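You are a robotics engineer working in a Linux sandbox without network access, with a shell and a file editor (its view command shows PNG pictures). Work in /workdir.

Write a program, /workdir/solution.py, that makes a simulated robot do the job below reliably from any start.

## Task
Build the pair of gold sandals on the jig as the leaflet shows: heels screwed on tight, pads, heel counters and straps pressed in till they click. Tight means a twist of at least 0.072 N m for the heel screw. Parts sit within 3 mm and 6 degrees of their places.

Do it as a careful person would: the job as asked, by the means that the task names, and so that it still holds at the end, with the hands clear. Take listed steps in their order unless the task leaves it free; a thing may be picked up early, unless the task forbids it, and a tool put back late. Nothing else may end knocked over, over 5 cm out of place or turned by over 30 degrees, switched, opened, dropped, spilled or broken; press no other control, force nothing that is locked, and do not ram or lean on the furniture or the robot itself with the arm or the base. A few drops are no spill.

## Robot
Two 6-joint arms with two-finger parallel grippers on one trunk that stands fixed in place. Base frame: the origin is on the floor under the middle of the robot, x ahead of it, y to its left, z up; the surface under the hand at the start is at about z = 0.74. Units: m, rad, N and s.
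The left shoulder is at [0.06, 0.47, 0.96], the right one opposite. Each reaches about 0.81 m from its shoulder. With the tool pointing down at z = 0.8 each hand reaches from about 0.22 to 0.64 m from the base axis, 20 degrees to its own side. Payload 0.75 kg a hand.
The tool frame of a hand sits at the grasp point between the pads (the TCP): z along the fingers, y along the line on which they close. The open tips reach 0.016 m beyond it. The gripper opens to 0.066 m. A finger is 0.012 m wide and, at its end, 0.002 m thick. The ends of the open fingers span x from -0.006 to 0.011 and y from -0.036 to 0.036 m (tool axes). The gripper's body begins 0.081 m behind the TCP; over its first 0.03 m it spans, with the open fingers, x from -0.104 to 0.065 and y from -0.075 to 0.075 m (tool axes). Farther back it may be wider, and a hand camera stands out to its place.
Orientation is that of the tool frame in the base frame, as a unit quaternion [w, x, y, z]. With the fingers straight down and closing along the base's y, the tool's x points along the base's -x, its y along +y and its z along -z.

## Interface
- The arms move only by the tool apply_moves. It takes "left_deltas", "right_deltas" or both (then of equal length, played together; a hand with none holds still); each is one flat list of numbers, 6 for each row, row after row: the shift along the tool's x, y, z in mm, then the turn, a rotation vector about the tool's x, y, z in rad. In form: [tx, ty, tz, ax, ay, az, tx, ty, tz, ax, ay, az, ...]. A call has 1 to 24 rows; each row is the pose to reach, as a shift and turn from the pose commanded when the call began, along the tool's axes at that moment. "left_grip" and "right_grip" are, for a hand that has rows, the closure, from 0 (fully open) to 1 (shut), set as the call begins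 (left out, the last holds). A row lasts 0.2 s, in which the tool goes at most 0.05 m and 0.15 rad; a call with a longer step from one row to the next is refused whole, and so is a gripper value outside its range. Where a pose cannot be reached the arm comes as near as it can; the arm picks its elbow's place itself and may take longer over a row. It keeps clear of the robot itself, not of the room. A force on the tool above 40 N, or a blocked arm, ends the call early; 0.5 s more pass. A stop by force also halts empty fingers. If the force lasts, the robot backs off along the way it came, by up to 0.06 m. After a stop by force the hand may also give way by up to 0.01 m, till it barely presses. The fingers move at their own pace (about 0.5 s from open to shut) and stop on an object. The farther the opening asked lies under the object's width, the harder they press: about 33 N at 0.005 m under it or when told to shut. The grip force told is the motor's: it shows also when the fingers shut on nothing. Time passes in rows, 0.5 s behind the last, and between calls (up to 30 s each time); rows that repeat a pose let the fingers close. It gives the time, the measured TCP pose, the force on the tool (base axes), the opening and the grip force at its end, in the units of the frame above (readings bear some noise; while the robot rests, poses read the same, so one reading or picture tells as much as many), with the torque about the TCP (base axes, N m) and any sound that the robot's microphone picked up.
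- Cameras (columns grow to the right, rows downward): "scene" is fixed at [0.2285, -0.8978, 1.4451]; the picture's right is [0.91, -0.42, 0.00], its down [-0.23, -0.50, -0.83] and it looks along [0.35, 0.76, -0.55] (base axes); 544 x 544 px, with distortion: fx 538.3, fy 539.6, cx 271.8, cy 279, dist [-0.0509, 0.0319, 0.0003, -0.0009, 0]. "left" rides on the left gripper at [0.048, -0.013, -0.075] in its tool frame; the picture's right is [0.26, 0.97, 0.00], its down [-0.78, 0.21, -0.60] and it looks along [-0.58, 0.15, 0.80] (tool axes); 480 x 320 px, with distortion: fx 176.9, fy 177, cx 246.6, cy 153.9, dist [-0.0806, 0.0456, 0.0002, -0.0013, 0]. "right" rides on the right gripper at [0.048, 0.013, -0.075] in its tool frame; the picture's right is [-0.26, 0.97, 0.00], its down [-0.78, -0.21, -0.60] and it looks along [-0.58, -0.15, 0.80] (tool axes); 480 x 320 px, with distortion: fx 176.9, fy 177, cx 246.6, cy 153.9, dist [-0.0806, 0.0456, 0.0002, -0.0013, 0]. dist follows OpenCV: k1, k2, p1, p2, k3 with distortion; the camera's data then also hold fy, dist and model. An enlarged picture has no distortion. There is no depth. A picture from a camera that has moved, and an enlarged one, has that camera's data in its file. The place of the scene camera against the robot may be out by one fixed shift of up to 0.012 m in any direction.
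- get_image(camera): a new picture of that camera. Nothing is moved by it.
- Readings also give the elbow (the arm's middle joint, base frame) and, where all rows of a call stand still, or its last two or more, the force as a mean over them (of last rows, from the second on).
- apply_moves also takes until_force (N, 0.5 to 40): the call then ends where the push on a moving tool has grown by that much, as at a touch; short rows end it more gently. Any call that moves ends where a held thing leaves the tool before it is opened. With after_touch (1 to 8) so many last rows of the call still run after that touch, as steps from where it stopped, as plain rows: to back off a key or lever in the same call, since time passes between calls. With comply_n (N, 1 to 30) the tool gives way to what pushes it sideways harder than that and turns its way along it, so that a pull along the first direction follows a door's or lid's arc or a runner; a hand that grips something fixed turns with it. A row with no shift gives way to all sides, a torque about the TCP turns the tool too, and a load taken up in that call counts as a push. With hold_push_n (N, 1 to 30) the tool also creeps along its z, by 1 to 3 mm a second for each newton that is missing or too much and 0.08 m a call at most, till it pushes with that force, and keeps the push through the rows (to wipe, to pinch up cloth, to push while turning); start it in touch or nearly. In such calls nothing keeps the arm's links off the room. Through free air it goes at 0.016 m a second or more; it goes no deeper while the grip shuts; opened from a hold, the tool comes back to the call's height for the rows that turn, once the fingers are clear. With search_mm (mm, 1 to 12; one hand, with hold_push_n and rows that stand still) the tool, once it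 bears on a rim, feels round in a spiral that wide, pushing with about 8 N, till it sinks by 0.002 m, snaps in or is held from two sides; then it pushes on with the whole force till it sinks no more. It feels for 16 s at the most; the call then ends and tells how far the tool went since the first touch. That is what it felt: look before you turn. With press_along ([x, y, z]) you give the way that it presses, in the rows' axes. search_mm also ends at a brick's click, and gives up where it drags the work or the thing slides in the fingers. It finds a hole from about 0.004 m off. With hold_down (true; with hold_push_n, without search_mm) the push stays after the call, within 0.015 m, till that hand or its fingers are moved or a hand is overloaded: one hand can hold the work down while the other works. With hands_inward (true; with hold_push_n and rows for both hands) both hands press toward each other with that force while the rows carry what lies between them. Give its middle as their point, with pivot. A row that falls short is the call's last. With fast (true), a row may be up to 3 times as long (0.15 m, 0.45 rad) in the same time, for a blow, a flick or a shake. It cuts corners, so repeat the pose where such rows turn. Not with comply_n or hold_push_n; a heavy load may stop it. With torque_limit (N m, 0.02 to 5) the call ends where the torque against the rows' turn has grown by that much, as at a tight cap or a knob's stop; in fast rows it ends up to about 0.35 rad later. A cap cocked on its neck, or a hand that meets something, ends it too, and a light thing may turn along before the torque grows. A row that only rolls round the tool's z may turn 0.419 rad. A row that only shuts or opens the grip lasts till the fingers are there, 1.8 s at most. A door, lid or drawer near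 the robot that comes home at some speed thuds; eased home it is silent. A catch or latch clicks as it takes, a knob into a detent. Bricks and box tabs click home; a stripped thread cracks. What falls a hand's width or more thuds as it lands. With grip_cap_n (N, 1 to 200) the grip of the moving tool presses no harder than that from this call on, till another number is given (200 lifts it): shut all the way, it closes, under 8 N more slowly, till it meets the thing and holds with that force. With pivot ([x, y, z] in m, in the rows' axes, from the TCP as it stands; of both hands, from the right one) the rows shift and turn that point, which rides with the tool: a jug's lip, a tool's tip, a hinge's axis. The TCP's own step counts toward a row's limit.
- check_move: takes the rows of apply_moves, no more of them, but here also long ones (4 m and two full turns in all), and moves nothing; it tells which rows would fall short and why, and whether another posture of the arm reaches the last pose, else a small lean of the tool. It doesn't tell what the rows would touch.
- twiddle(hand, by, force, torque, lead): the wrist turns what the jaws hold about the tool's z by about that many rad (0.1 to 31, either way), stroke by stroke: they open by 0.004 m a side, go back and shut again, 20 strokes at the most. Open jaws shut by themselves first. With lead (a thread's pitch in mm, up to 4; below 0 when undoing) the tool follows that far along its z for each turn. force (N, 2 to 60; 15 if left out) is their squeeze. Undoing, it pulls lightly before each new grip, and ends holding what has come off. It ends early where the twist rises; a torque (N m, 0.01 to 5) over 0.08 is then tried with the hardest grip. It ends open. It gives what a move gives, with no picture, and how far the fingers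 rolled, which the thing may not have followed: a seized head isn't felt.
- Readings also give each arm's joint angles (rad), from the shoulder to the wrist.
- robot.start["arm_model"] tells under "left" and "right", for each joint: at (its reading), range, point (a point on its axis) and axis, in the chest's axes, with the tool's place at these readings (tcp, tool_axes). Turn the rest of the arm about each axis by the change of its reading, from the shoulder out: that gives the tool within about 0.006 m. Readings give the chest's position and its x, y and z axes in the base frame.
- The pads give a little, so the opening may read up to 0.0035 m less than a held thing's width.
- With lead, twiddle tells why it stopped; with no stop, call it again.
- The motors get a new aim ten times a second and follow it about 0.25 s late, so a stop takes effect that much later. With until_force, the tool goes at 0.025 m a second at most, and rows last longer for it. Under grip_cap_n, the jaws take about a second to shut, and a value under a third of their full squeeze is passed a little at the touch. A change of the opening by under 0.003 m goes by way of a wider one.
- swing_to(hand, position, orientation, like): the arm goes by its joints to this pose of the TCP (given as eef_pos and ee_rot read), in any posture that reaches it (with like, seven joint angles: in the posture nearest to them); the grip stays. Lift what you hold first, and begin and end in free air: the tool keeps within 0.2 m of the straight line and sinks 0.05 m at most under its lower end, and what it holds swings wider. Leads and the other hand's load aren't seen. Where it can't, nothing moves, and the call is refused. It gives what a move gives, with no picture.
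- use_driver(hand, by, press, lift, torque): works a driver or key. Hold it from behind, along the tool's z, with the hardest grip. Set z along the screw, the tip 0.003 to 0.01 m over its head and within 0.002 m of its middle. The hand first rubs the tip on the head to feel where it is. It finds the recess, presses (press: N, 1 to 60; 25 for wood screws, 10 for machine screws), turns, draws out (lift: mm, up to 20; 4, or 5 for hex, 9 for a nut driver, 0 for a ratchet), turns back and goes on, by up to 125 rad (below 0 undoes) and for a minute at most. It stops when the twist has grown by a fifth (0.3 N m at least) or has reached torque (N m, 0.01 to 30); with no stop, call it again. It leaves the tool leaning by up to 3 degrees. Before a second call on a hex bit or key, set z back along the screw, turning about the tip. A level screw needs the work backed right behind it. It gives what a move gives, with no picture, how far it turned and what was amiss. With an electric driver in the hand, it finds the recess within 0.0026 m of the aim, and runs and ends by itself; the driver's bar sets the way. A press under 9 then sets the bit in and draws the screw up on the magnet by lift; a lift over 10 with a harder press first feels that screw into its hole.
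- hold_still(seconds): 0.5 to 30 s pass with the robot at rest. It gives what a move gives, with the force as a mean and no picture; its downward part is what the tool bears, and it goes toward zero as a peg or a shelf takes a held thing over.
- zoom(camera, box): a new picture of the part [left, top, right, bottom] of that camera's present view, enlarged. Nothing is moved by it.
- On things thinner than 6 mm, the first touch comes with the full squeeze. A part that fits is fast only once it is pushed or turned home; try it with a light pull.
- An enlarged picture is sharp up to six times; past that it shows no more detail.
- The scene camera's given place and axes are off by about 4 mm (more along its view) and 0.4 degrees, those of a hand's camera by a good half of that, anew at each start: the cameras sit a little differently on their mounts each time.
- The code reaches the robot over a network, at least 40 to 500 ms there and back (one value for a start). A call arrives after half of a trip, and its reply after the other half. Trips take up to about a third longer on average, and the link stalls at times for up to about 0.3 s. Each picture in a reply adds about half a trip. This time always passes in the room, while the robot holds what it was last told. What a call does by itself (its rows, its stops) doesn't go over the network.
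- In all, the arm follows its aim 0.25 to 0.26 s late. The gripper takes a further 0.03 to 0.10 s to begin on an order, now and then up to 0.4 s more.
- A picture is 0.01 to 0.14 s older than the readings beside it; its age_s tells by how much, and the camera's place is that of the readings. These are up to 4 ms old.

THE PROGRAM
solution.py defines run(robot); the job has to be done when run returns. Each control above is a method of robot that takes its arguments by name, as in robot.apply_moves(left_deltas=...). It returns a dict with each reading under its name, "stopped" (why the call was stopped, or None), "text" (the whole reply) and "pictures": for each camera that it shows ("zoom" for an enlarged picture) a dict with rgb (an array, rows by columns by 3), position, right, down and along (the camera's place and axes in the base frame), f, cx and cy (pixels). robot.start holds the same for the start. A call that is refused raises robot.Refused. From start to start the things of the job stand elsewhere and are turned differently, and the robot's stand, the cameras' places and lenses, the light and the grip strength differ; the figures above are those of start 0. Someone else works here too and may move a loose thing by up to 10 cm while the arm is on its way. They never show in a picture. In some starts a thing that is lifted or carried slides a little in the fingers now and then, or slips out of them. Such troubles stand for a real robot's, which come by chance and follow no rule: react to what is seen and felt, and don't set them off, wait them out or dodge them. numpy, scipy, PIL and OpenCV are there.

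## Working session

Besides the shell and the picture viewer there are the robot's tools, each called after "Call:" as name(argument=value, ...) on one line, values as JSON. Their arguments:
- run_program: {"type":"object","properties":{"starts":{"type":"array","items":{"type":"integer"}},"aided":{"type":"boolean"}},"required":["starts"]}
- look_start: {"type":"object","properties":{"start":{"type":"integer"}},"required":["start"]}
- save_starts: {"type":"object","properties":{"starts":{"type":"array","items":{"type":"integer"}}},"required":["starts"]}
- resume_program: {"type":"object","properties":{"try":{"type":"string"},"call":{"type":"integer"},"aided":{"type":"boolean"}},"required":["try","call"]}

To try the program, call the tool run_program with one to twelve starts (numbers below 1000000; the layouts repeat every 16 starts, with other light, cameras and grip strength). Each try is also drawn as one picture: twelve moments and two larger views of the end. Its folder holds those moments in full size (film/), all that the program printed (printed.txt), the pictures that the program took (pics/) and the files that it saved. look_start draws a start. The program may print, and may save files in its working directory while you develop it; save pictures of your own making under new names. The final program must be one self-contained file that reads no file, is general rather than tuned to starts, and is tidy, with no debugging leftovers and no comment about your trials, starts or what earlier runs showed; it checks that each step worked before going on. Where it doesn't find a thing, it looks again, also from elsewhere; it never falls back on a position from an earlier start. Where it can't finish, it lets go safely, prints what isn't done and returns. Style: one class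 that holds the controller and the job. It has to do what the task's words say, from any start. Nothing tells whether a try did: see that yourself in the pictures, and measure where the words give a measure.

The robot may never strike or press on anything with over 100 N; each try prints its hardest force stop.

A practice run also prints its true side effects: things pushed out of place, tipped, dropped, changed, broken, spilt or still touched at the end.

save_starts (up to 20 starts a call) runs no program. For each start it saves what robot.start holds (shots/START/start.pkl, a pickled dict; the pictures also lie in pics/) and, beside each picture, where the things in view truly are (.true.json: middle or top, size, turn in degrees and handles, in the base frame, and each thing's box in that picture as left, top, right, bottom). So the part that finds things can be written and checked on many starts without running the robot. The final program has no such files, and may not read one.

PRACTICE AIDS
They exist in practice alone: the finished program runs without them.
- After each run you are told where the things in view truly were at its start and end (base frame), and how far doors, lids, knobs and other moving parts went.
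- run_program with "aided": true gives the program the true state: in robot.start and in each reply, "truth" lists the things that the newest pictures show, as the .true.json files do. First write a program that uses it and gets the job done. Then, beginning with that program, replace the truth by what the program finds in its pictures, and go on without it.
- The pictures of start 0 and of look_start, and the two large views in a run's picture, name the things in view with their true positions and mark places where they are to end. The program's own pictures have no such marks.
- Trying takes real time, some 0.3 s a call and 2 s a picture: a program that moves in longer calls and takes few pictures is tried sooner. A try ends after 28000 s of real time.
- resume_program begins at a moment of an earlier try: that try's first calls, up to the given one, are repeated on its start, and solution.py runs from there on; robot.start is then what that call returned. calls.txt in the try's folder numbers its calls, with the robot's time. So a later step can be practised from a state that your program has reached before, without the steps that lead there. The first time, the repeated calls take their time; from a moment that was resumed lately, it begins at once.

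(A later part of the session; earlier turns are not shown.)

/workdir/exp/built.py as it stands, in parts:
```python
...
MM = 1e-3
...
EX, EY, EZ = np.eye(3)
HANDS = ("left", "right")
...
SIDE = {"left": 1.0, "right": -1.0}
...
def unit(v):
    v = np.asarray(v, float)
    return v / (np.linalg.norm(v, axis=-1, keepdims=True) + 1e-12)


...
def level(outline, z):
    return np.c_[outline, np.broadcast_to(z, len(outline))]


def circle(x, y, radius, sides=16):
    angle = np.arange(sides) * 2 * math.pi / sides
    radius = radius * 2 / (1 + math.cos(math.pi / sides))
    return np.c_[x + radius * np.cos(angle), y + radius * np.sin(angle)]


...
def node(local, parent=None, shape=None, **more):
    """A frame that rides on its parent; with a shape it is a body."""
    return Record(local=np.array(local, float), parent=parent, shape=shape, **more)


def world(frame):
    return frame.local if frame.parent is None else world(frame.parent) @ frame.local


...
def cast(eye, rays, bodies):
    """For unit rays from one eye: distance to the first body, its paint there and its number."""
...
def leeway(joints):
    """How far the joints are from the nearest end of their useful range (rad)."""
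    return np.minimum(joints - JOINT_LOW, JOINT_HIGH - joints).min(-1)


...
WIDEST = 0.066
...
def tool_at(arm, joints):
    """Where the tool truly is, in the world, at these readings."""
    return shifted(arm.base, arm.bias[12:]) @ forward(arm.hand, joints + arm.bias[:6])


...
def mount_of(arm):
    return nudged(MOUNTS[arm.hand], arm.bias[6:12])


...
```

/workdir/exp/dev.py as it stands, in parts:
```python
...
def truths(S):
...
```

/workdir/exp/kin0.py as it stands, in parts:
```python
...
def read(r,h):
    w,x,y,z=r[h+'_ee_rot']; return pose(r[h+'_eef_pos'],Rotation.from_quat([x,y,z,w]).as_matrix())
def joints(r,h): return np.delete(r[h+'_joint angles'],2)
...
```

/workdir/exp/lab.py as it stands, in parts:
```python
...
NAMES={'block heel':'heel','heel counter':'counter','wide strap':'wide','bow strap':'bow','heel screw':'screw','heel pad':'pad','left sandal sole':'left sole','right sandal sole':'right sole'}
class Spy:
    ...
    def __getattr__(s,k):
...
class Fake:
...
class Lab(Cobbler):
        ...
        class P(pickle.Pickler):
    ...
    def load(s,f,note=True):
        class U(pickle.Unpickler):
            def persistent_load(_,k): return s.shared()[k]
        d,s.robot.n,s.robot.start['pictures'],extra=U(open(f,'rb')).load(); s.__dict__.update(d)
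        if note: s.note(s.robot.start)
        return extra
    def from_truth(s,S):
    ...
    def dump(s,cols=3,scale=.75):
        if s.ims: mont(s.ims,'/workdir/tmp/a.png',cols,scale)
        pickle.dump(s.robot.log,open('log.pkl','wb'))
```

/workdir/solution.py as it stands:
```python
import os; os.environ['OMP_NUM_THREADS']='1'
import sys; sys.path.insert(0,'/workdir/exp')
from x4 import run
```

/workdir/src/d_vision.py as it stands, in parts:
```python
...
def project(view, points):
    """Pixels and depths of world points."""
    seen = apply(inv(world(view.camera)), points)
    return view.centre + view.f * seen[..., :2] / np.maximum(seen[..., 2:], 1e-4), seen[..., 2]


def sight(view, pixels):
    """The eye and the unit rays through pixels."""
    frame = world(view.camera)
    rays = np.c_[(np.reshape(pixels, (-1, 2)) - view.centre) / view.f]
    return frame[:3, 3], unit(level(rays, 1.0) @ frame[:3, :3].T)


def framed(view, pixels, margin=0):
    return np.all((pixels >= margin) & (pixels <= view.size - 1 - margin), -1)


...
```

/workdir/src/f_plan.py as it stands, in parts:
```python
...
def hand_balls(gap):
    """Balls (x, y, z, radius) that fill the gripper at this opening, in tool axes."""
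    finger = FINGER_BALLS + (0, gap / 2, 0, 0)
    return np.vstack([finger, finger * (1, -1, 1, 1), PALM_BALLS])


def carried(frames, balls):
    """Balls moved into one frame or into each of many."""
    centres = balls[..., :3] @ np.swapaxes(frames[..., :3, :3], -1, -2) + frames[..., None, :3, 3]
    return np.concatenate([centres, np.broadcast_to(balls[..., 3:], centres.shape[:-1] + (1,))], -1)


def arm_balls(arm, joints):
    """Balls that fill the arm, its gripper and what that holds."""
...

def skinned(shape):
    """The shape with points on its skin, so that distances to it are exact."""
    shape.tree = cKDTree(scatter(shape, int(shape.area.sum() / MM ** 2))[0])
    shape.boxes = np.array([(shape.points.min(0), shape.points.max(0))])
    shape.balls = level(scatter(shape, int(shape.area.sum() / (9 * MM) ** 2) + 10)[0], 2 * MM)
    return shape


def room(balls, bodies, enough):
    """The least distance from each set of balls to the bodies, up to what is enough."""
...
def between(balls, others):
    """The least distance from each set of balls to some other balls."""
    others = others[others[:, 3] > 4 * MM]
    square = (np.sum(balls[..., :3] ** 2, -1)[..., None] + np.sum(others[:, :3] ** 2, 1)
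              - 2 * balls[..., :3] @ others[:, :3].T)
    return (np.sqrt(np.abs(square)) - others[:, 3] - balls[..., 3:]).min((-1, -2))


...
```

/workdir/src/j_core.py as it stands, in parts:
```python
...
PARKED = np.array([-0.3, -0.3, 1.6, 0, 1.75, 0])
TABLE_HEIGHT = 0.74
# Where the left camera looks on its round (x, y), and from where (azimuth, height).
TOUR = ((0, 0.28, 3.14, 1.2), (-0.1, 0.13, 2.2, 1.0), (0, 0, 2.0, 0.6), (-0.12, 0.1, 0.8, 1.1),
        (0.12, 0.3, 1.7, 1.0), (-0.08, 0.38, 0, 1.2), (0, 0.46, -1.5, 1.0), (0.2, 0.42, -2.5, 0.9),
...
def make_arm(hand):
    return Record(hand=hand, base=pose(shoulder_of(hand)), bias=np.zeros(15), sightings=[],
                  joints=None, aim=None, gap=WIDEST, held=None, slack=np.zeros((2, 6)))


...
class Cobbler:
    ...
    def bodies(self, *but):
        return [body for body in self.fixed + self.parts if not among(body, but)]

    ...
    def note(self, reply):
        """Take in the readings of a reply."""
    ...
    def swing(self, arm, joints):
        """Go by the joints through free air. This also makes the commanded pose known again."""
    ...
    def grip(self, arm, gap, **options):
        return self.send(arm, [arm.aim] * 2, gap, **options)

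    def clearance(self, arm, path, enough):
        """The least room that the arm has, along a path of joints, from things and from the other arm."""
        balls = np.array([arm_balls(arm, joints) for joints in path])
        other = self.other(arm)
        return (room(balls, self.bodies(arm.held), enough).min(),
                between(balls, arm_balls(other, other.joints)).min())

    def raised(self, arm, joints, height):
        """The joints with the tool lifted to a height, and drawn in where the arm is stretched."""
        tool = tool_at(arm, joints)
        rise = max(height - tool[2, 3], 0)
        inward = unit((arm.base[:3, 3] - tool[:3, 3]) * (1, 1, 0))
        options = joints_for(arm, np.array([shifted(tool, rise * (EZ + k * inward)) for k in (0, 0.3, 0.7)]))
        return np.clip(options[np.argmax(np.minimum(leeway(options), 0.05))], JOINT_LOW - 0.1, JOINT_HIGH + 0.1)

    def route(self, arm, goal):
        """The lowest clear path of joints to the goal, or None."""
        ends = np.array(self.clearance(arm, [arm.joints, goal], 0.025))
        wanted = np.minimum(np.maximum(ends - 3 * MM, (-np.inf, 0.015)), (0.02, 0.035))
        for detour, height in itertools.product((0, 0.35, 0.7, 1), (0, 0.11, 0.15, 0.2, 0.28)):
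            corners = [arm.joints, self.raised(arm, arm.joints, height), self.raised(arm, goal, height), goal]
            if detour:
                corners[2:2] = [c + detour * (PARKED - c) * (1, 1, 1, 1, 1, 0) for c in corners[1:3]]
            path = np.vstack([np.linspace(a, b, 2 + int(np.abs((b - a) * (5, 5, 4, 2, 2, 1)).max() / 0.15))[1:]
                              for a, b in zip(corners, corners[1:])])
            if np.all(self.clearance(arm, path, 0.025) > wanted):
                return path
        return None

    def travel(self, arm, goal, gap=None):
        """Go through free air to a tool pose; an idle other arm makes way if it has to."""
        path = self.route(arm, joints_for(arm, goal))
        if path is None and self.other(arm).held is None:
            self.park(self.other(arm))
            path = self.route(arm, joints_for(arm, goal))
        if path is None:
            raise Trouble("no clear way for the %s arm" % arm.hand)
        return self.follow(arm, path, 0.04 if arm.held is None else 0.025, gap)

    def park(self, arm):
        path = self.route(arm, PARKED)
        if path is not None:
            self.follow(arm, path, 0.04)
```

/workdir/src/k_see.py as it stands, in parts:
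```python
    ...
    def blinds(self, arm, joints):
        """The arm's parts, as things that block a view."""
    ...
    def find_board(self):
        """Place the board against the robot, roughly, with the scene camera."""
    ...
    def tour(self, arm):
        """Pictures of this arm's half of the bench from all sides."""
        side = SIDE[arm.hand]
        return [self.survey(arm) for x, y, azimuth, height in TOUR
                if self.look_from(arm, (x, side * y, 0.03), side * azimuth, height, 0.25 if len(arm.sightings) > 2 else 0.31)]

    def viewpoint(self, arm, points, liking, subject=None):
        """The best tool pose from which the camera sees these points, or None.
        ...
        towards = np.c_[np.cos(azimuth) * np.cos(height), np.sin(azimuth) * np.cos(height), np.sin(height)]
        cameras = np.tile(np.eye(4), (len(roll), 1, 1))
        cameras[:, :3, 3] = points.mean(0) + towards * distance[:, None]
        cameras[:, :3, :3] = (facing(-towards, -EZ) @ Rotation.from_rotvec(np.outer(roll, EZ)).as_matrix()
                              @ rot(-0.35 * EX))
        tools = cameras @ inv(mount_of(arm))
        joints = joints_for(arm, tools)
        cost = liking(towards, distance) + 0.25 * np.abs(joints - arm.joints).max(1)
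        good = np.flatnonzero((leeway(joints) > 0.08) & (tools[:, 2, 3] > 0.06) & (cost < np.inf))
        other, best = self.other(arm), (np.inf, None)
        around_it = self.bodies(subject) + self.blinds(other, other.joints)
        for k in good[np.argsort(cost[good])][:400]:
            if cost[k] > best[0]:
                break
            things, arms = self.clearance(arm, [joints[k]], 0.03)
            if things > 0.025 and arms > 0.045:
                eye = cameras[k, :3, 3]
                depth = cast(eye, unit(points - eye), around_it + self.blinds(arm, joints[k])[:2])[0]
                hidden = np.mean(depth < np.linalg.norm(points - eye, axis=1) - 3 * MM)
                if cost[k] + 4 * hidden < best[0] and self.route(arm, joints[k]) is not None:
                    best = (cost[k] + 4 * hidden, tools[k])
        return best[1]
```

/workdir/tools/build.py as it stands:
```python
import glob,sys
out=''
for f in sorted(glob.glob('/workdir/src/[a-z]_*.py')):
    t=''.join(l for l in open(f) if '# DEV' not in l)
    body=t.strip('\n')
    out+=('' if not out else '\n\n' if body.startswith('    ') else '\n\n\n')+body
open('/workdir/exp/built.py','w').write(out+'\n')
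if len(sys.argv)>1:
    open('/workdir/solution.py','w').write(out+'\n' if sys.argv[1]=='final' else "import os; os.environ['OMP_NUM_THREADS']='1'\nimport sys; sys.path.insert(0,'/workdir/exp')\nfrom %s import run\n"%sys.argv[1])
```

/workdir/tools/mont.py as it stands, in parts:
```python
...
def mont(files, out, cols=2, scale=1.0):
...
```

View /workdir/start0/pics/000_scene.png

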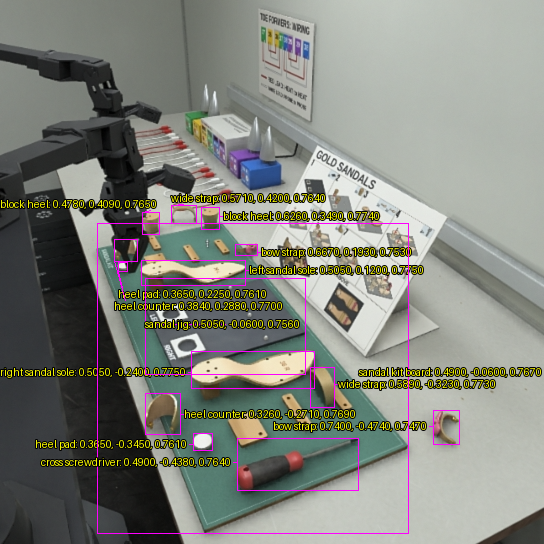

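```bash
cd /workdir/exp; cat > u.py <<'E'
from lab import *
for S in range(16):
    B,T=truths(S)
    print(S,' '.join('%s(%d,%d,%d|%d,%d)'%(NAMES[t['name']][:2],*((t['centre']-B)*1e3),t['yaw'],t['tilt']) for t in sorted(T,key=lambda t:t['name']) if NAMES.get(t['name']) in('heel','counter','wide','bow','screw')))
print({t['name'] for S in range(16) for t in truths(S)[1]})
E
python u.py
```

```text
0 he(136,409,34|47,0) he(-12,469,25|120,0) bo(177,253,13|-148,80) bo(250,-414,7|43,75) co(-105,348,30|166,11) co(-163,-211,29|138,9) wi(80,480,24|160,0) wi(98,-263,33|-94,0)
1 he(277,362,25|-102,0) he(245,267,25|-169,0) bo(-156,177,16|-65,75) bo(96,-317,30|-168,6) co(124,307,34|-74,2) co(-24,-263,34|-114,2) sc(-164,53,18|-159,0) wi(-117,346,33|129,0) wi(39,-285,35|-90,0)
2 he(79,333,34|74,0) he(235,346,25|104,0) bo(-37,432,18|65,85) bo(120,-264,29|-15,0) co(3,335,30|-120,11) co(238,-332,20|83,89) sc(-59,520,9|172,0) sc(166,268,18|-5,0) wi(159,461,24|-121,0) wi(-16,-280,33|106,0)
3 he(148,496,25|118,0) he(67,511,25|-5,0) bo(-170,219,15|141,75) bo(135,-262,29|92,0) co(-96,358,30|-127,11) co(-156,-194,30|-169,10) sc(33,462,9|12,0) sc(80,418,18|-36,0) wi(120,258,33|159,0) wi(211,-312,24|139,0)
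4 he(69,464,25|-74,0) he(83,283,34|-39,0) bo(-151,227,29|-107,0) bo(81,-308,29|-96,0) co(-109,447,24|120,24) co(-54,-306,35|123,0) sc(-144,131,18|-4,0) wi(221,305,24|-150,0) wi(158,-362,33|-91,0)
5 he(94,471,25|98,0) he(-109,347,34|-65,0) bo(-92,442,20|29,0) bo(120,-285,31|-90,0) co(147,272,30|-90,11) co(227,-280,20|62,89) sc(68,406,18|-1,0) sc(37,397,18|-132,0) wi(218,379,24|-158,0) wi(7,-297,33|64,0)
6 he(-50,464,25|-179,0) he(92,506,25|-64,0) bo(120,339,29|127,0) bo(-43,-335,29|-178,0) co(174,505,20|-173,89) co(191,-311,21|153,90) sc(-124,342,18|-14,0) sc(5,309,18|162,0) wi(-28,375,33|53,0) wi(54,-297,33|158,0)
7 he(275,317,25|-155,0) he(-45,530,25|56,0) bo(-94,343,29|157,0) bo(47,-307,30|57,2) co(208,274,21|-109,11) co(-147,-207,30|88,11) wi(-112,401,33|-157,0) wi(195,-331,11|-103,89)
8 he(19,389,34|80,0) he(224,254,21|141,81) bo(-78,396,29|49,0) bo(171,-391,13|-178,72) co(60,272,34|-36,2) co(-155,-369,30|-113,11) sc(-194,159,9|-47,0) wi(207,413,8|-126,83) wi(59,-306,34|5,1)
9 he(149,478,20|179,82) he(242,277,25|72,0) bo(91,461,20|86,0) bo(168,-305,13|11,72) co(-81,500,20|-147,89) co(142,-358,30|-94,11) sc(-140,216,18|115,0) sc(-158,386,18|28,0) wi(98,270,20|-61,89) wi(39,-285,35|-90,0)
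10 he(247,287,25|-137,0) he(47,466,25|-25,0) bo(201,383,7|93,75) bo(230,-361,7|47,75) co(-46,448,20|41,89) co(-49,-285,35|-90,0) sc(-7,302,18|-37,0) wi(158,412,13|93,86) wi(38,-312,33|-158,0)
11 he(-78,504,25|-4,0) he(227,303,21|45,81) bo(-167,326,15|91,71) bo(203,-290,20|-54,0) co(-101,374,30|-60,11) co(-25,-292,35|-86,0) sc(-81,241,18|-120,0) sc(-188,173,9|-92,0) wi(161,461,24|-80,0) wi(137,-278,33|-79,0)
12 he(-82,483,25|-102,0) he(1,464,20|-157,81) bo(204,322,20|166,0) bo(157,-272,16|-23,75) co(-104,349,30|150,11) co(13,-296,30|105,11) sc(61,496,3|-16,80) wi(64,280,33|-88,0) wi(181,-369,15|-20,77)
13 he(237,351,25|48,0) he(201,488,25|-146,0) bo(195,271,20|-111,0) bo(192,-318,20|-110,0) co(9,371,30|114,12) co(-49,-285,35|-90,0) sc(-55,237,18|52,0) sc(-150,335,18|-150,0) wi(-81,477,24|-139,0) wi(39,-285,35|-90,0)
14 he(83,278,34|41,0) he(134,463,25|-49,0) bo(-95,365,29|-78,0) bo(198,-339,7|173,75) co(21,462,20|93,89) co(-147,-189,30|116,10) wi(-179,217,14|55,94) wi(44,-297,33|-6,0)
15 he(-74,378,34|-45,0) he(-29,494,25|-163,0) bo(80,251,29|5,0) bo(106,-314,30|1,2) co(74,359,30|103,11) co(-50,-285,35|-90,0) sc(-152,61,18|131,0) wi(136,470,24|161,0) wi(2,-270,17|82,83)
{'heel counter', 'left sandal sole', 'sandal kit board', 'block heel', 'sandal jig', 'heel pad', 'right sandal sole', 'heel screw', 'cross screwdriver', 'wide strap', 'bow strap', 'red heater lead'}
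```

```bash
cd /workdir; python tools/build.py; cd exp; cat > u.py <<'E'
from lab import *
class Dry(Lab):
    def follow(s,a,path,pace,gap=None): s.rows+=len(path); a.joints=path[-1]
    def survey(s,a):
        a.sightings.append(0); return Record(camera=node(tool_at(a,a.joints)@mount_of(a)),f=177,centre=np.array([240,160.]),size=np.array([480,320]),blinds=[b for x in s.arms.values() for b in s.blinds(x,x.joints)])
s=Dry(Fake(0)); ims=[]
g=np.stack(np.meshgrid(np.arange(-.2,.38,.01),np.arange(-.55,.62,.01),indexing='ij'),-1); P=level(g.reshape(-1,2),.025)
for S in (0,1,2,4,5,6,10,12,15):
    s.arms={h:make_arm(h) for h in HANDS}; s.note(Fake(S).start); s.from_truth(S); s.parts=[p for p in s.parts if 'sole' in p.kind.name]; s.rows=0; t=time.time()
    V=[v for h in('right','left') for v in s.tour(s.arms[h])]; n=np.zeros(len(P))
    for v in V:
        px,d=project(v,P); e=world(v.camera)[:3,3]; r=np.linalg.norm(P-e,axis=1); ok=framed(v,px)&(d>0)&(r<.45); ok[ok]=cast(e,unit(P[ok]-e),s.bodies()+v.blinds)[0]>r[ok]; n+=ok
    im=cv2.resize(cv2.applyColorMap((np.minimum(n,8)*31).astype(np.uint8).reshape(g.shape[:2])[::-1,::-1],cv2.COLORMAP_JET),None,fx=3,fy=3,interpolation=0)
    for v in V: e=world(v.camera)[:3,3]; cv2.circle(im,(int((.62-e[1])*300),int((.38-e[0])*300)),3,(255,255,255),-1)
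    for b in truths(S)[1]:
        if b['name'] in NAMES: e=b['centre']-s.B; cv2.circle(im,(int((.62-e[1])*300),int((.38-e[0])*300)),3,(0,0,0),-1)
    ims.append(im); print(S,len(V),s.rows,'%.1f'%(time.time()-t),[int(world(v.camera)[2,3]*1e3) for v in V])
mont(ims,'/workdir/tmp/a.png',3,1)
E
python u.py
```

```text
0 18 272 1.4 [323, 289, 241, 239, 239, 266, 239, 239, 266, 323, 289, 241, 239, 239, 266, 239, 239, 266]
1 18 272 1.6 [323, 289, 241, 239, 239, 266, 239, 239, 266, 323, 289, 241, 239, 239, 266, 239, 239, 266]
2 18 270 1.6 [323, 289, 241, 239, 239, 266, 239, 239, 266, 323, 289, 241, 239, 239, 266, 239, 239, 266]
4 18 267 1.5 [323, 289, 241, 239, 239, 266, 239, 239, 266, 323, 289, 241, 239, 239, 266, 239, 239, 266]
5 18 271 1.4 [323, 289, 241, 266, 239, 266, 239, 239, 266, 323, 289, 241, 239, 239, 266, 239, 239, 266]
6 18 284 1.6 [323, 289, 241, 239, 239, 266, 239, 239, 266, 323, 289, 241, 239, 239, 266, 239, 239, 266]
10 18 264 1.5 [323, 289, 241, 239, 239, 266, 239, 239, 266, 323, 289, 241, 239, 239, 266, 239, 239, 266]
12 18 264 1.3 [323, 289, 241, 239, 239, 266, 239, 239, 266, 323, 289, 241, 239, 239, 266, 239, 239, 266]
15 18 254 1.3 [323, 289, 241, 239, 239, 266, 239, 239, 266, 323, 289, 241, 239, 239, 266, 239, 239, 266]
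```

View /workdir/tmp/a.png

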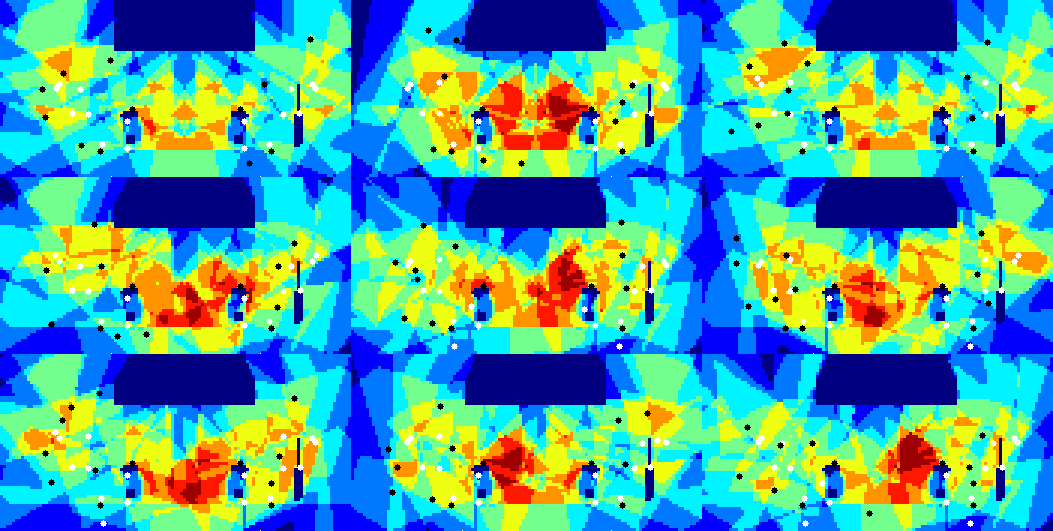

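```bash
cd /workdir; cat >> src/k_see.py <<'E'

    def inspect(self, point, radius, count, subject=None, arms=None, seen=()):
        """Enlarged pictures of a place from different sides, also from those in seen."""
        arms = arms or sorted((a for a in self.arms.values() if a.held is None),
                              key=lambda a: -SIDE[a.hand] * point[1])
        points = point + 0.4 * radius * np.array([0 * EX, EX, -EX, EY, -EY])
        views, seen = [], list(seen)

        def liking(towards, distance):
            alike = sum(np.maximum(towards @ way, 0) ** 2 + 0.4 * (towards[:, :2] @ way[:2]) ** 2 for way in seen)
            return 5 * abs(towards[:, 2] - 0.65) + 8 * distance + 2.5 * alike

        for arm in arms:
            while len(views) < count:
                tool = self.viewpoint(arm, points, liking, subject)
                if tool is None:
                    break
                self.travel(arm, tool, WIDEST)
                views.append(self.snap(arm, point, radius))
                seen.append(unit(views[-1].camera.local[:3, 3] - point))
        return views
E
cat > exp/x5.py <<'E'
from x1 import *
def pack(s,v):
    return dict(png=cv2.imencode('.png',v.rgb)[1],cam=v.camera.local,f=v.f,centre=v.centre,white=v.white,arms=v.arms,hand=v.hand)
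class C(X):
    def snap(s,a,*k,**o):
        v=super().snap(a,*k,**o); v.arms={h:(x.joints,x.gap) for h,x in s.arms.items()}; v.hand=a.hand; return v
    def survey(s,a):
        v=super().survey(a); v.tiles=[]
        if len(a.sightings)>1:
            for u in(120,360):
                for w in(80,240):
                    e,r=sight(v,np.array([u,w])); p=e+r[0]; v.tiles.append(s.snap(a,p,82/177*project(v,p)[1]))
        return v
def run(robot):
    s=C(robot); S=int(os.getcwd().split('start')[-1]); s.find_board(); out={'tour':[],'near':[]}; B,_=truths(S); s.B=B
    for a in s.arms.values(): s.survey(a)
    for a in s.arms.values(): s.swing(a,a.joints)
    F=[]
    for a in s.arms.values(): s.grip(a,0); F.append(s.grip(a,0)[a.hand+'_finger_force']); s.grip(a,WIDEST)
    known={}
    z=s.robot.__getattr__('zoom')
    def zoom(**k):
        r=z(**k)
        for t in r.get('truth',[]):
            if 'centre' in t: known[(t['name'],)+tuple(np.round(t['centre'],3))]=t
        return r
    s.robot.zoom=zoom
    for h in('right','left'):
        V=s.tour(s.arms[h]); out['tour']+=[[pack(s,x) for x in [v]+v.tiles] for v in V]; print(h,[int(v.found) for v in V]); s.park(s.arms[h])
    out['truth0']=list(known.values())
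    for t in sorted(out['truth0'],key=lambda t:t['centre'][1]):
        if NAMES.get(t['name']) in('heel','counter','wide','bow','screw'):
            known={}; p=t['centre']-B+np.random.normal(0,.003,3); V=s.inspect(p,.025 if 'screw' in t['name'] else .06,3); out['near'].append((t,p,[pack(s,v) for v in V],list(known.values())))
    out['arms']=s.arms; pickle.dump(out,open(f'/workdir/tmp/tour{S}.pkl','wb')); print('F',F,[len(n[2]) for n in out['near']],s.robot.last['clock'])
E
python tools/build.py x5
```

```text
(no output)
```

Call:
run_program(starts=[8,12], aided=true)

```text
start 8: the program crashed; ended at 158 s after 136 calls; force stops 0; side effects: none; picture: runs/030_start8/film.png
truly, at the start (base frame, m): block heel middle [0.509, 0.329, 0.774], turned 80.0 degrees; left sandal sole middle [0.505, 0.12, 0.775], turned -90.0 degrees; block heel middle [0.715, 0.194, 0.761], turned 141.0 degrees; right sandal sole middle [0.505, -0.24, 0.775], turned -90.0 degrees; heel screw middle [0.296, 0.099, 0.749], turned -47.0 degrees; heel pad middle [0.365, 0.225, 0.761], turned -90.0 degrees; heel counter middle [0.55, 0.212, 0.774], turned -36.0 degrees; wide strap middle [0.698, 0.353, 0.748], turned -126.0 degrees; bow strap middle [0.412, 0.336, 0.769], turned 49.0 degrees; heel pad middle [0.365, -0.345, 0.761], turned -90.0 degrees; heel counter middle [0.334, -0.429, 0.77], turned -113.0 degrees; wide strap middle [0.549, -0.366, 0.774], turned 5.0 degrees; bow strap middle [0.661, -0.451, 0.753], turned -178.0 degrees; sandal kit board middle [0.49, -0.06, 0.767], turned -90.0 degrees; sandal jig middle [0.505, -0.06, 0.756], turned -90.0 degrees
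truly, at the end (base frame, m): block heel middle [0.509, 0.329, 0.774], turned 80.0 degrees; left sandal sole middle [0.505, 0.12, 0.775], turned -90.0 degrees; block heel middle [0.715, 0.194, 0.761], turned 141.0 degrees; right sandal sole middle [0.505, -0.24, 0.775], turned -90.0 degrees; heel screw middle [0.296, 0.099, 0.749], turned -47.0 degrees; heel pad middle [0.365, 0.225, 0.761], turned -90.0 degrees; heel counter middle [0.55, 0.212, 0.774], turned -36.0 degrees; wide strap middle [0.698, 0.353, 0.748], turned -126.0 degrees; bow strap middle [0.412, 0.336, 0.769], turned 49.0 degrees; heel pad middle [0.365, -0.345, 0.761], turned -90.0 degrees; heel counter middle [0.334, -0.429, 0.77], turned -113.0 degrees; wide strap middle [0.549, -0.366, 0.774], turned 5.0 degrees; bow strap middle [0.661, -0.451, 0.753], turned -178.0 degrees; cross screwdriver middle [0.49, -0.438, 0.764], turned 0.0 degrees
right [340, 574, 597, 565, 426, 557, 304, 86, 235]
left [406, 562, 557, 768, 395, 281, 154, 45, 126]
Traceback (most recent call last):
  File "/workdir/exp/x5.py", line 33, in run
    known={}; p=t['centre']-B+np.random.normal(0,.003,3); V=s.inspect(p,.025 if 'screw' in t['name'] else .06,3); out['near'].append((t,p,[pack(s,v) for v in V],list(known.values())))
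                                                            ~~~~~~~~~^^^^^^^^^^^^^^^^^^^^^^^^^^^^^^^^^^^^^^^^^^^
  File "/workdir/exp/built.py", line 1318, in inspect
    self.travel(arm, tool, WIDEST)
    ~~~~~~~~~~~^^^^^^^^^^^^^^^^^^^
  File "/workdir/exp/built.py", line 1173, in travel
    return self.follow(arm, path, 0.04 if arm.held is None else 0.025, gap)
           ~~~~~~~~~~~^^^^^^^^^^^^^^^^^^^^^^^^^^^^^^^^^^^^^^^^^^^^^^^^^^^^^
  File "/workdir/exp/built.py", line 1097, in follow
    reply = self.send(arm, aims + [aims[-1], middle], gap)
  File "/workdir/exp/built.py", line 1066, in send
    reply = self.note(self.robot.apply_moves(**options))
                      ~~~~~~~~~~~~~~~~~~~~~~^^^^^^^^^^^
  File "/workdir/exp/lab.py", line 11, in f
    s.n+=1; r=getattr(s.r,k)(**a)
              ~~~~~~~~~~~~~~^^^^^
Refused: row 1 steps farther than a row can; nothing moved

start 12: the program ran to its end; ended at 225 s after 188 calls; force stops 0; side effects: none; picture: runs/030_start12/film.png
truly, at the start (base frame, m): block heel middle [0.408, 0.523, 0.765], turned -102.0 degrees; left sandal sole middle [0.505, 0.22, 0.775], turned -90.0 degrees; block heel middle [0.491, 0.504, 0.76], turned -157.0 degrees; right sandal sole middle [0.505, -0.14, 0.775], turned -90.0 degrees; heel pad middle [0.365, 0.325, 0.761], turned -90.0 degrees; heel counter middle [0.385, 0.389, 0.77], turned 150.0 degrees; wide strap middle [0.554, 0.32, 0.773], turned -88.0 degrees; bow strap middle [0.695, 0.362, 0.76], turned 166.0 degrees; heel screw middle [0.551, 0.536, 0.743], turned -16.0 degrees; heel pad middle [0.365, -0.245, 0.761], turned -90.0 degrees; heel counter middle [0.503, -0.256, 0.77], turned 105.0 degrees; wide strap middle [0.671, -0.329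, 0.755], turned -20.0 degrees; bow strap middle [0.647, -0.232, 0.756], turned -23.0 degrees; sandal jig middle [0.505, 0.04, 0.756], turned -90.0 degrees; sandal kit board middle [0.49, 0.04, 0.767], turned -90.0 degrees; cross screwdriver middle [0.49, -0.338, 0.764], turned 0.0 degrees
truly, at the end (base frame, m): block heel middle [0.408, 0.523, 0.765], turned -102.0 degrees; left sandal sole middle [0.505, 0.22, 0.775], turned -90.0 degrees; block heel middle [0.532, 0.512, 0.761], turned -167.0 degrees; right sandal sole middle [0.505, -0.14, 0.775], turned -90.0 degrees; heel pad middle [0.365, 0.325, 0.761], turned -90.0 degrees; heel counter middle [0.385, 0.389, 0.77], turned 155.0 degrees; wide strap middle [0.578, 0.321, 0.761], turned -88.0 degrees; bow strap middle [0.695, 0.362, 0.76], turned 166.0 degrees; heel screw middle [0.551, 0.536, 0.743], turned -16.0 degrees; heel pad middle [0.365, -0.245, 0.761], turned -90.0 degrees; heel counter middle [0.503, -0.252, 0.77], turned 113.0 degrees; wide strap middle [0.671, -0.329, 0.755], turned -20.0 degrees; bow strap middle [0.647, -0.232, 0.756], turned -23.0 degrees; red heater lead middle [0.64, 0.62, 0.743]; white probe lead middle [0.64, 0.72, 0.743]; red heater plug middle [0.743, 0.596, 0.747], turned -90.0 degrees
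right [358, 561, 564, 746, 308, 217, 113, 43, 127]
left [434, 569, 513, 494, 384, 515, 298, 216, 542]
F [25.6, 25.6] [3, 3, 3, 3, 3, 3, 3, 3, 3, 3] 224.6
```

```bash
cd /workdir; tail -4 runs/030_start8/calls.txt | cut -c1-420; cd exp; cat > u.py <<'E'
from lab import *
o=pickle.load(open('/workdir/tmp/tour12.pkl','rb')); B=truths(12)[0]; ims=[]
f=lambda t:'%s(%d,%d,%d|%d,%d)'%(t['name'][:9],*((t['centre']-B)*1e3),t.get('yaw',0),t.get('tilt',0))
for t,p,V,k in o['near']:
    print(f(t),'->',[f(x) for x in k if x['name'] in NAMES and 'sole' not in x['name']],[int(v['cam'][2,3]*1e3) for v in V],[int(tool_at(o['arms'][v['hand']],v['arms'][v['hand']][0])[2,3]*1e3) for v in V]); ims+=[cv2.imdecode(v['png'],1)[...,::-1] for v in V]
mont(ims,'/workdir/tmp/a.png',6,.5)
E
python u.py
```

```text
132 153.3 s zoom
133 155.8 s apply_moves
134 157.0 s apply_moves
135 157.4 s zoom
wide stra(181,-369,15|-20,77) -> ['block hee(-82,483,25|-102,0)', 'block hee(1,464,20|-157,81)', 'heel pad(-125,285,21|-90,0)', 'heel coun(-104,349,30|150,11)', 'wide stra(64,280,33|-88,0)', 'bow strap(204,322,20|166,0)', 'heel scre(61,496,3|-16,80)', 'heel pad(-125,-285,21|-90,0)', 'heel coun(13,-296,30|105,11)', 'wide stra(181,-369,15|-20,77)', 'bow strap(157,-272,16|-23,75)'] [126, 123, 122] [84, 81, 62]
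heel coun(13,-296,30|105,11) -> ['block hee(-82,483,25|-102,0)', 'block hee(1,464,20|-157,81)', 'heel pad(-125,285,21|-90,0)', 'heel coun(-104,349,30|150,11)', 'wide stra(64,280,33|-88,0)', 'bow strap(204,322,20|166,0)', 'heel scre(61,496,3|-16,80)', 'heel pad(-125,-285,21|-90,0)', 'heel coun(13,-296,30|105,11)', 'wide stra(181,-369,15|-20,77)', 'bow strap(157,-272,16|-23,75)', 'heel coun(13,-292,30|113,11)'] [145, 141, 143] [92, 100, 90]
bow strap(157,-272,16|-23,75) -> ['block hee(-82,483,25|-102,0)', 'block hee(1,464,20|-157,81)', 'heel pad(-125,285,21|-90,0)', 'heel coun(-104,349,30|150,11)', 'wide stra(64,280,33|-88,0)', 'bow strap(204,322,20|166,0)', 'heel scre(61,496,3|-16,80)', 'heel pad(-125,-285,21|-90,0)', 'heel coun(13,-292,30|113,11)', 'wide stra(181,-369,15|-20,77)', 'bow strap(157,-272,16|-23,75)'] [124, 125, 150] [71, 82, 86]
heel scre(176,255,9|-7,0) -> ['block hee(-82,483,25|-102,0)', 'block hee(1,464,20|-157,81)', 'heel scre(176,255,9|-7,0)', 'heel pad(-125,285,21|-90,0)', 'heel coun(-104,349,30|150,11)', 'wide stra(64,280,33|-88,0)', 'bow strap(204,322,20|166,0)', 'heel scre(61,496,3|-16,80)', 'heel pad(-125,-285,21|-90,0)', 'heel coun(13,-292,30|113,11)', 'wide stra(181,-369,15|-20,77)', 'bow strap(157,-272,16|-23,75)'] [120, 148, 119] [79, 91, 76]
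wide stra(64,280,33|-88,0) -> ['block hee(-82,483,25|-102,0)', 'block hee(1,464,20|-157,81)', 'heel pad(-125,285,21|-90,0)', 'heel coun(-104,349,30|150,11)', 'wide stra(64,280,33|-88,0)', 'bow strap(204,322,20|166,0)', 'heel scre(61,496,3|-16,80)', 'heel pad(-125,-285,21|-90,0)', 'heel coun(13,-292,30|113,11)', 'wide stra(181,-369,15|-20,77)', 'bow strap(157,-272,16|-23,75)', 'heel scre(176,255,9|-7,0)'] [136, 135, 139] [95, 85, 89]
bow strap(204,322,20|166,0) -> ['block hee(-82,483,25|-102,0)', 'block hee(1,464,20|-157,81)', 'heel pad(-125,285,21|-90,0)', 'heel coun(-104,349,30|150,11)', 'wide stra(87,281,21|-88,71)', 'bow strap(204,322,20|166,0)', 'heel scre(61,496,3|-16,80)', 'heel pad(-125,-285,21|-90,0)', 'heel coun(13,-292,30|113,11)', 'wide stra(181,-369,15|-20,77)', 'bow strap(157,-272,16|-23,75)', 'heel scre(176,255,9|-7,0)'] [133, 133, 154] [76, 88, 85]
heel coun(-104,349,30|150,11) -> ['block hee(-82,483,25|-102,0)', 'block hee(1,464,20|-157,81)', 'heel pad(-125,285,21|-90,0)', 'heel coun(-104,349,30|155,11)', 'wide stra(87,281,21|-88,71)', 'bow strap(204,322,20|166,0)', 'heel scre(61,496,3|-16,80)', 'heel pad(-125,-285,21|-90,0)', 'heel coun(13,-292,30|113,11)', 'wide stra(181,-369,15|-20,77)', 'bow strap(157,-272,16|-23,75)'] [139, 137, 135] [85, 89, 64]
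block hee(1,464,20|-157,81) -> ['block hee(-82,483,25|-102,0)', 'block hee(1,464,20|-157,81)', 'heel pad(-125,285,21|-90,0)', 'heel coun(-104,349,30|155,11)', 'wide stra(87,281,21|-88,71)', 'bow strap(204,322,20|166,0)', 'heel scre(61,496,3|-16,80)', 'heel pad(-125,-285,21|-90,0)', 'heel coun(13,-292,30|113,11)', 'wide stra(181,-369,15|-20,77)', 'bow strap(157,-272,16|-23,75)', 'block hee(0,464,20|-154,81)'] [129, 128, 128] [65, 87, 78]
block hee(-82,483,25|-102,0) -> ['block hee(-82,483,25|-102,0)', 'block hee(0,464,20|-154,81)', 'heel pad(-125,285,21|-90,0)', 'heel coun(-104,349,30|155,11)', 'wide stra(87,281,21|-88,71)', 'bow strap(204,322,20|166,0)', 'heel scre(61,496,3|-16,80)', 'heel pad(-125,-285,21|-90,0)', 'heel coun(13,-292,30|113,11)', 'wide stra(181,-369,15|-20,77)', 'bow strap(157,-272,16|-23,75)'] [136, 137, 137] [86, 92, 93]
heel scre(61,496,3|-16,80) -> ['block hee(-82,483,25|-102,0)', 'block hee(24,467,20|-176,81)', 'heel pad(-125,285,21|-90,0)', 'heel coun(-104,349,30|155,11)', 'wide stra(87,281,21|-88,71)', 'bow strap(204,322,20|166,0)', 'heel scre(61,496,3|-16,80)', 'heel pad(-125,-285,21|-90,0)', 'heel coun(13,-292,30|113,11)', 'wide stra(181,-369,15|-20,77)', 'bow strap(157,-272,16|-23,75)', 'block hee(42,472,21|-167,82)'] [120, 106, 110] [72, 65, 60]
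```

View /workdir/tmp/a.png

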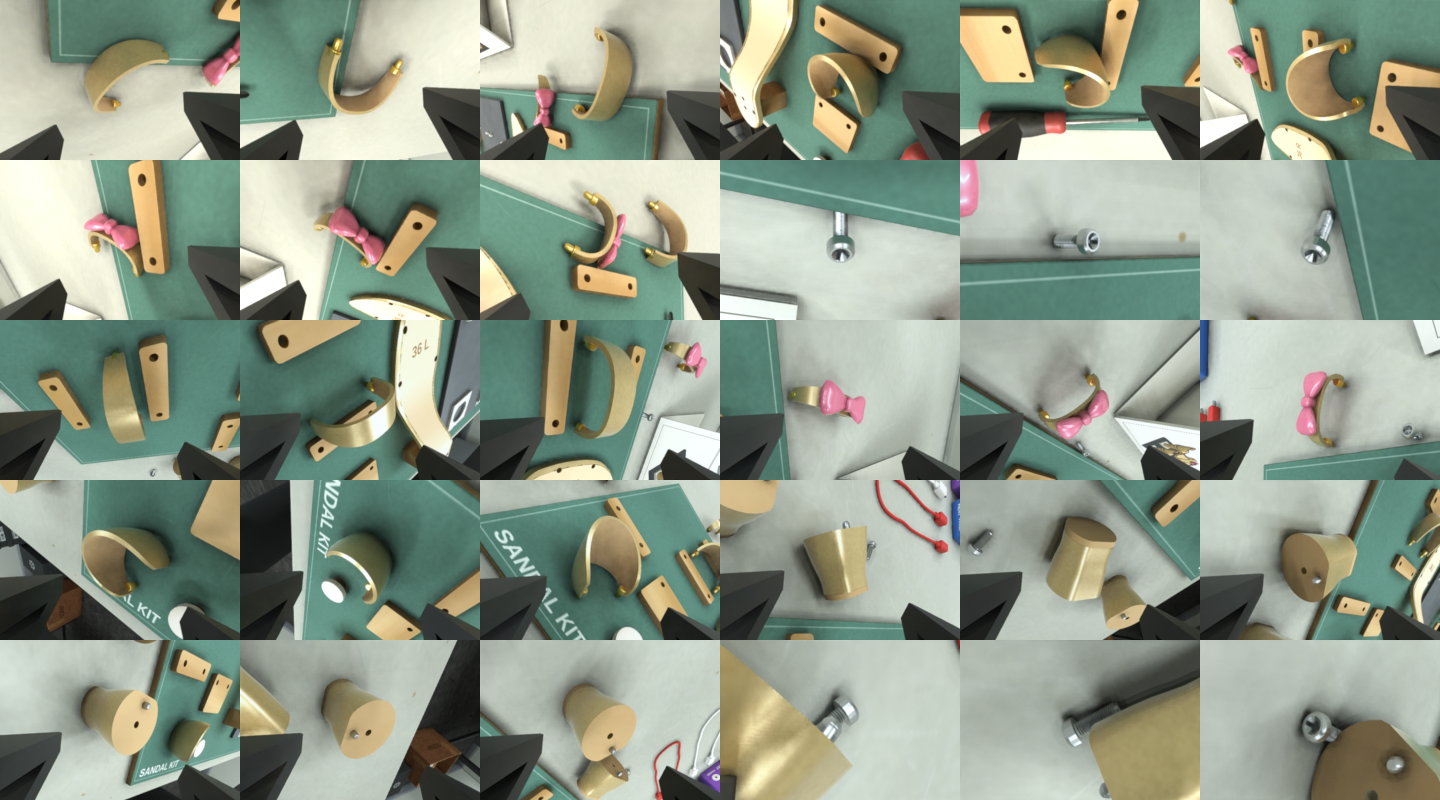

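```bash
cd /workdir; python - <<'E'
import re
p='src/j_core.py'; t=open(p).read()
old=t[t.index("    def clearance(self"):t.index("    def raised(self")]
new='''    def clearance(self, arm, balls, enough):
        """The least room that balls on an arm have from things and from the other arm."""
        other = self.other(arm)
        return np.array([room(balls, self.bodies(arm.held), enough).min(),
                         between(balls, arm_balls(other, other.joints)).min()])

'''
t=t.replace(old,new)
old=t[t.index("    def route(self"):t.index("    def travel(self")]
new='''    def route(self, arm, goal):
        """The lowest clear path of joints to the goal, or None. Only its ends dip among the parts."""
        ends = np.array([arm_balls(arm, joints) for joints in (arm.joints, goal)])
        wanted = np.clip(self.clearance(arm, ends, 0.025) - 3 * MM, (-np.inf, 0.015), (0.02, 0.035))
        for detour, height in itertools.product((0, 0.35, 0.7, 1), (0, 0.11, 0.15, 0.2, 0.28)):
            corners = [arm.joints, self.raised(arm, arm.joints, height), self.raised(arm, goal, height), goal]
            if detour:
                corners[2:2] = [c + detour * (PARKED - c) * (1, 1, 1, 1, 1, 0) for c in corners[1:3]]
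            path = np.vstack([np.linspace(a, b, 2 + int(np.abs((b - a) * (5, 5, 4, 2, 2, 1)).max() / 0.15))[1:]
                              for a, b in zip(corners, corners[1:])])
            balls = np.array([arm_balls(arm, joints) for joints in path])
            away = np.linalg.norm(balls[:, None, 0, :2] - ends[:, 0, :2], axis=-1)
            floor = np.minimum((lowest(ends) - 0.012 + 0.7 * away).min(1), CRUISING)
            if np.all(lowest(balls) > floor) and np.all(self.clearance(arm, balls, 0.025) > wanted):
                return path
        return None

'''
t=t.replace(old,new).replace("TABLE_HEIGHT = 0.74\n","TABLE_HEIGHT = 0.74\nCRUISING = 0.08\n")
open(p,'w').write(t)
p='src/f_plan.py'; t=open(p).read()
t=t.replace("def skinned(shape):",'''def lowest(balls):
    return (balls[..., 2] - balls[..., 3]).min(-1)


def skinned(shape):''')
open(p,'w').write(t)
p='src/k_see.py'; t=open(p).read()
t=t.replace('''        good = np.flatnonzero((leeway(joints) > 0.08) & (tools[:, 2, 3] > 0.06) & (cost < np.inf))
''','''        good = np.flatnonzero((leeway(joints) > 0.08) & (cost < np.inf))
        good = good[lowest(carried(tools[good], hand_balls(WIDEST))) > CRUISING]
''').replace("self.clearance(arm, [joints[k]], 0.03)","self.clearance(arm, arm_balls(arm, joints[k]), 0.03)")
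open(p,'w').write(t)
p='exp/lab.py'; t=open(p).read()
t=t.replace("            s.n+=1; r=getattr(s.r,k)(**a)\n","""            s.n+=1
            try: r=getattr(s.r,k)(**a)
            except s.Refused as e: pickle.dump((k,a,str(e),s.log[-3:]),open('refused.pkl','wb')); print('REFUSED',k,e); raise
""")
open(p,'w').write(t)
p='exp/x5.py'; t=open(p).read()
t=t.replace("""    for t in sorted(out['truth0'],key=lambda t:t['centre'][1]):
        if NAMES.get(t['name']) in('heel','counter','wide','bow','screw'):
            known={}; p=t['centre']-B+np.random.normal(0,.003,3); V=s.inspect(p,.025 if 'screw' in t['name'] else .06,3); out['near'].append((t,p,[pack(s,v) for v in V],list(known.values())))
""","""    for t in sorted(out['truth0'],key=lambda t:t['centre'][1]):
        if NAMES.get(t['name']) in('heel','counter','wide','bow','screw'):
          try: known={}; p=t['centre']-B+np.random.normal(0,.003,3); V=s.inspect(p,.025 if 'screw' in t['name'] else .06,3); out['near'].append((t,p,[pack(s,v) for v in V],list(known.values())))
          except robot.Refused: pass
""")
open(p,'w').write(t)
E
python tools/build.py x5
```

```text
(no output)
```

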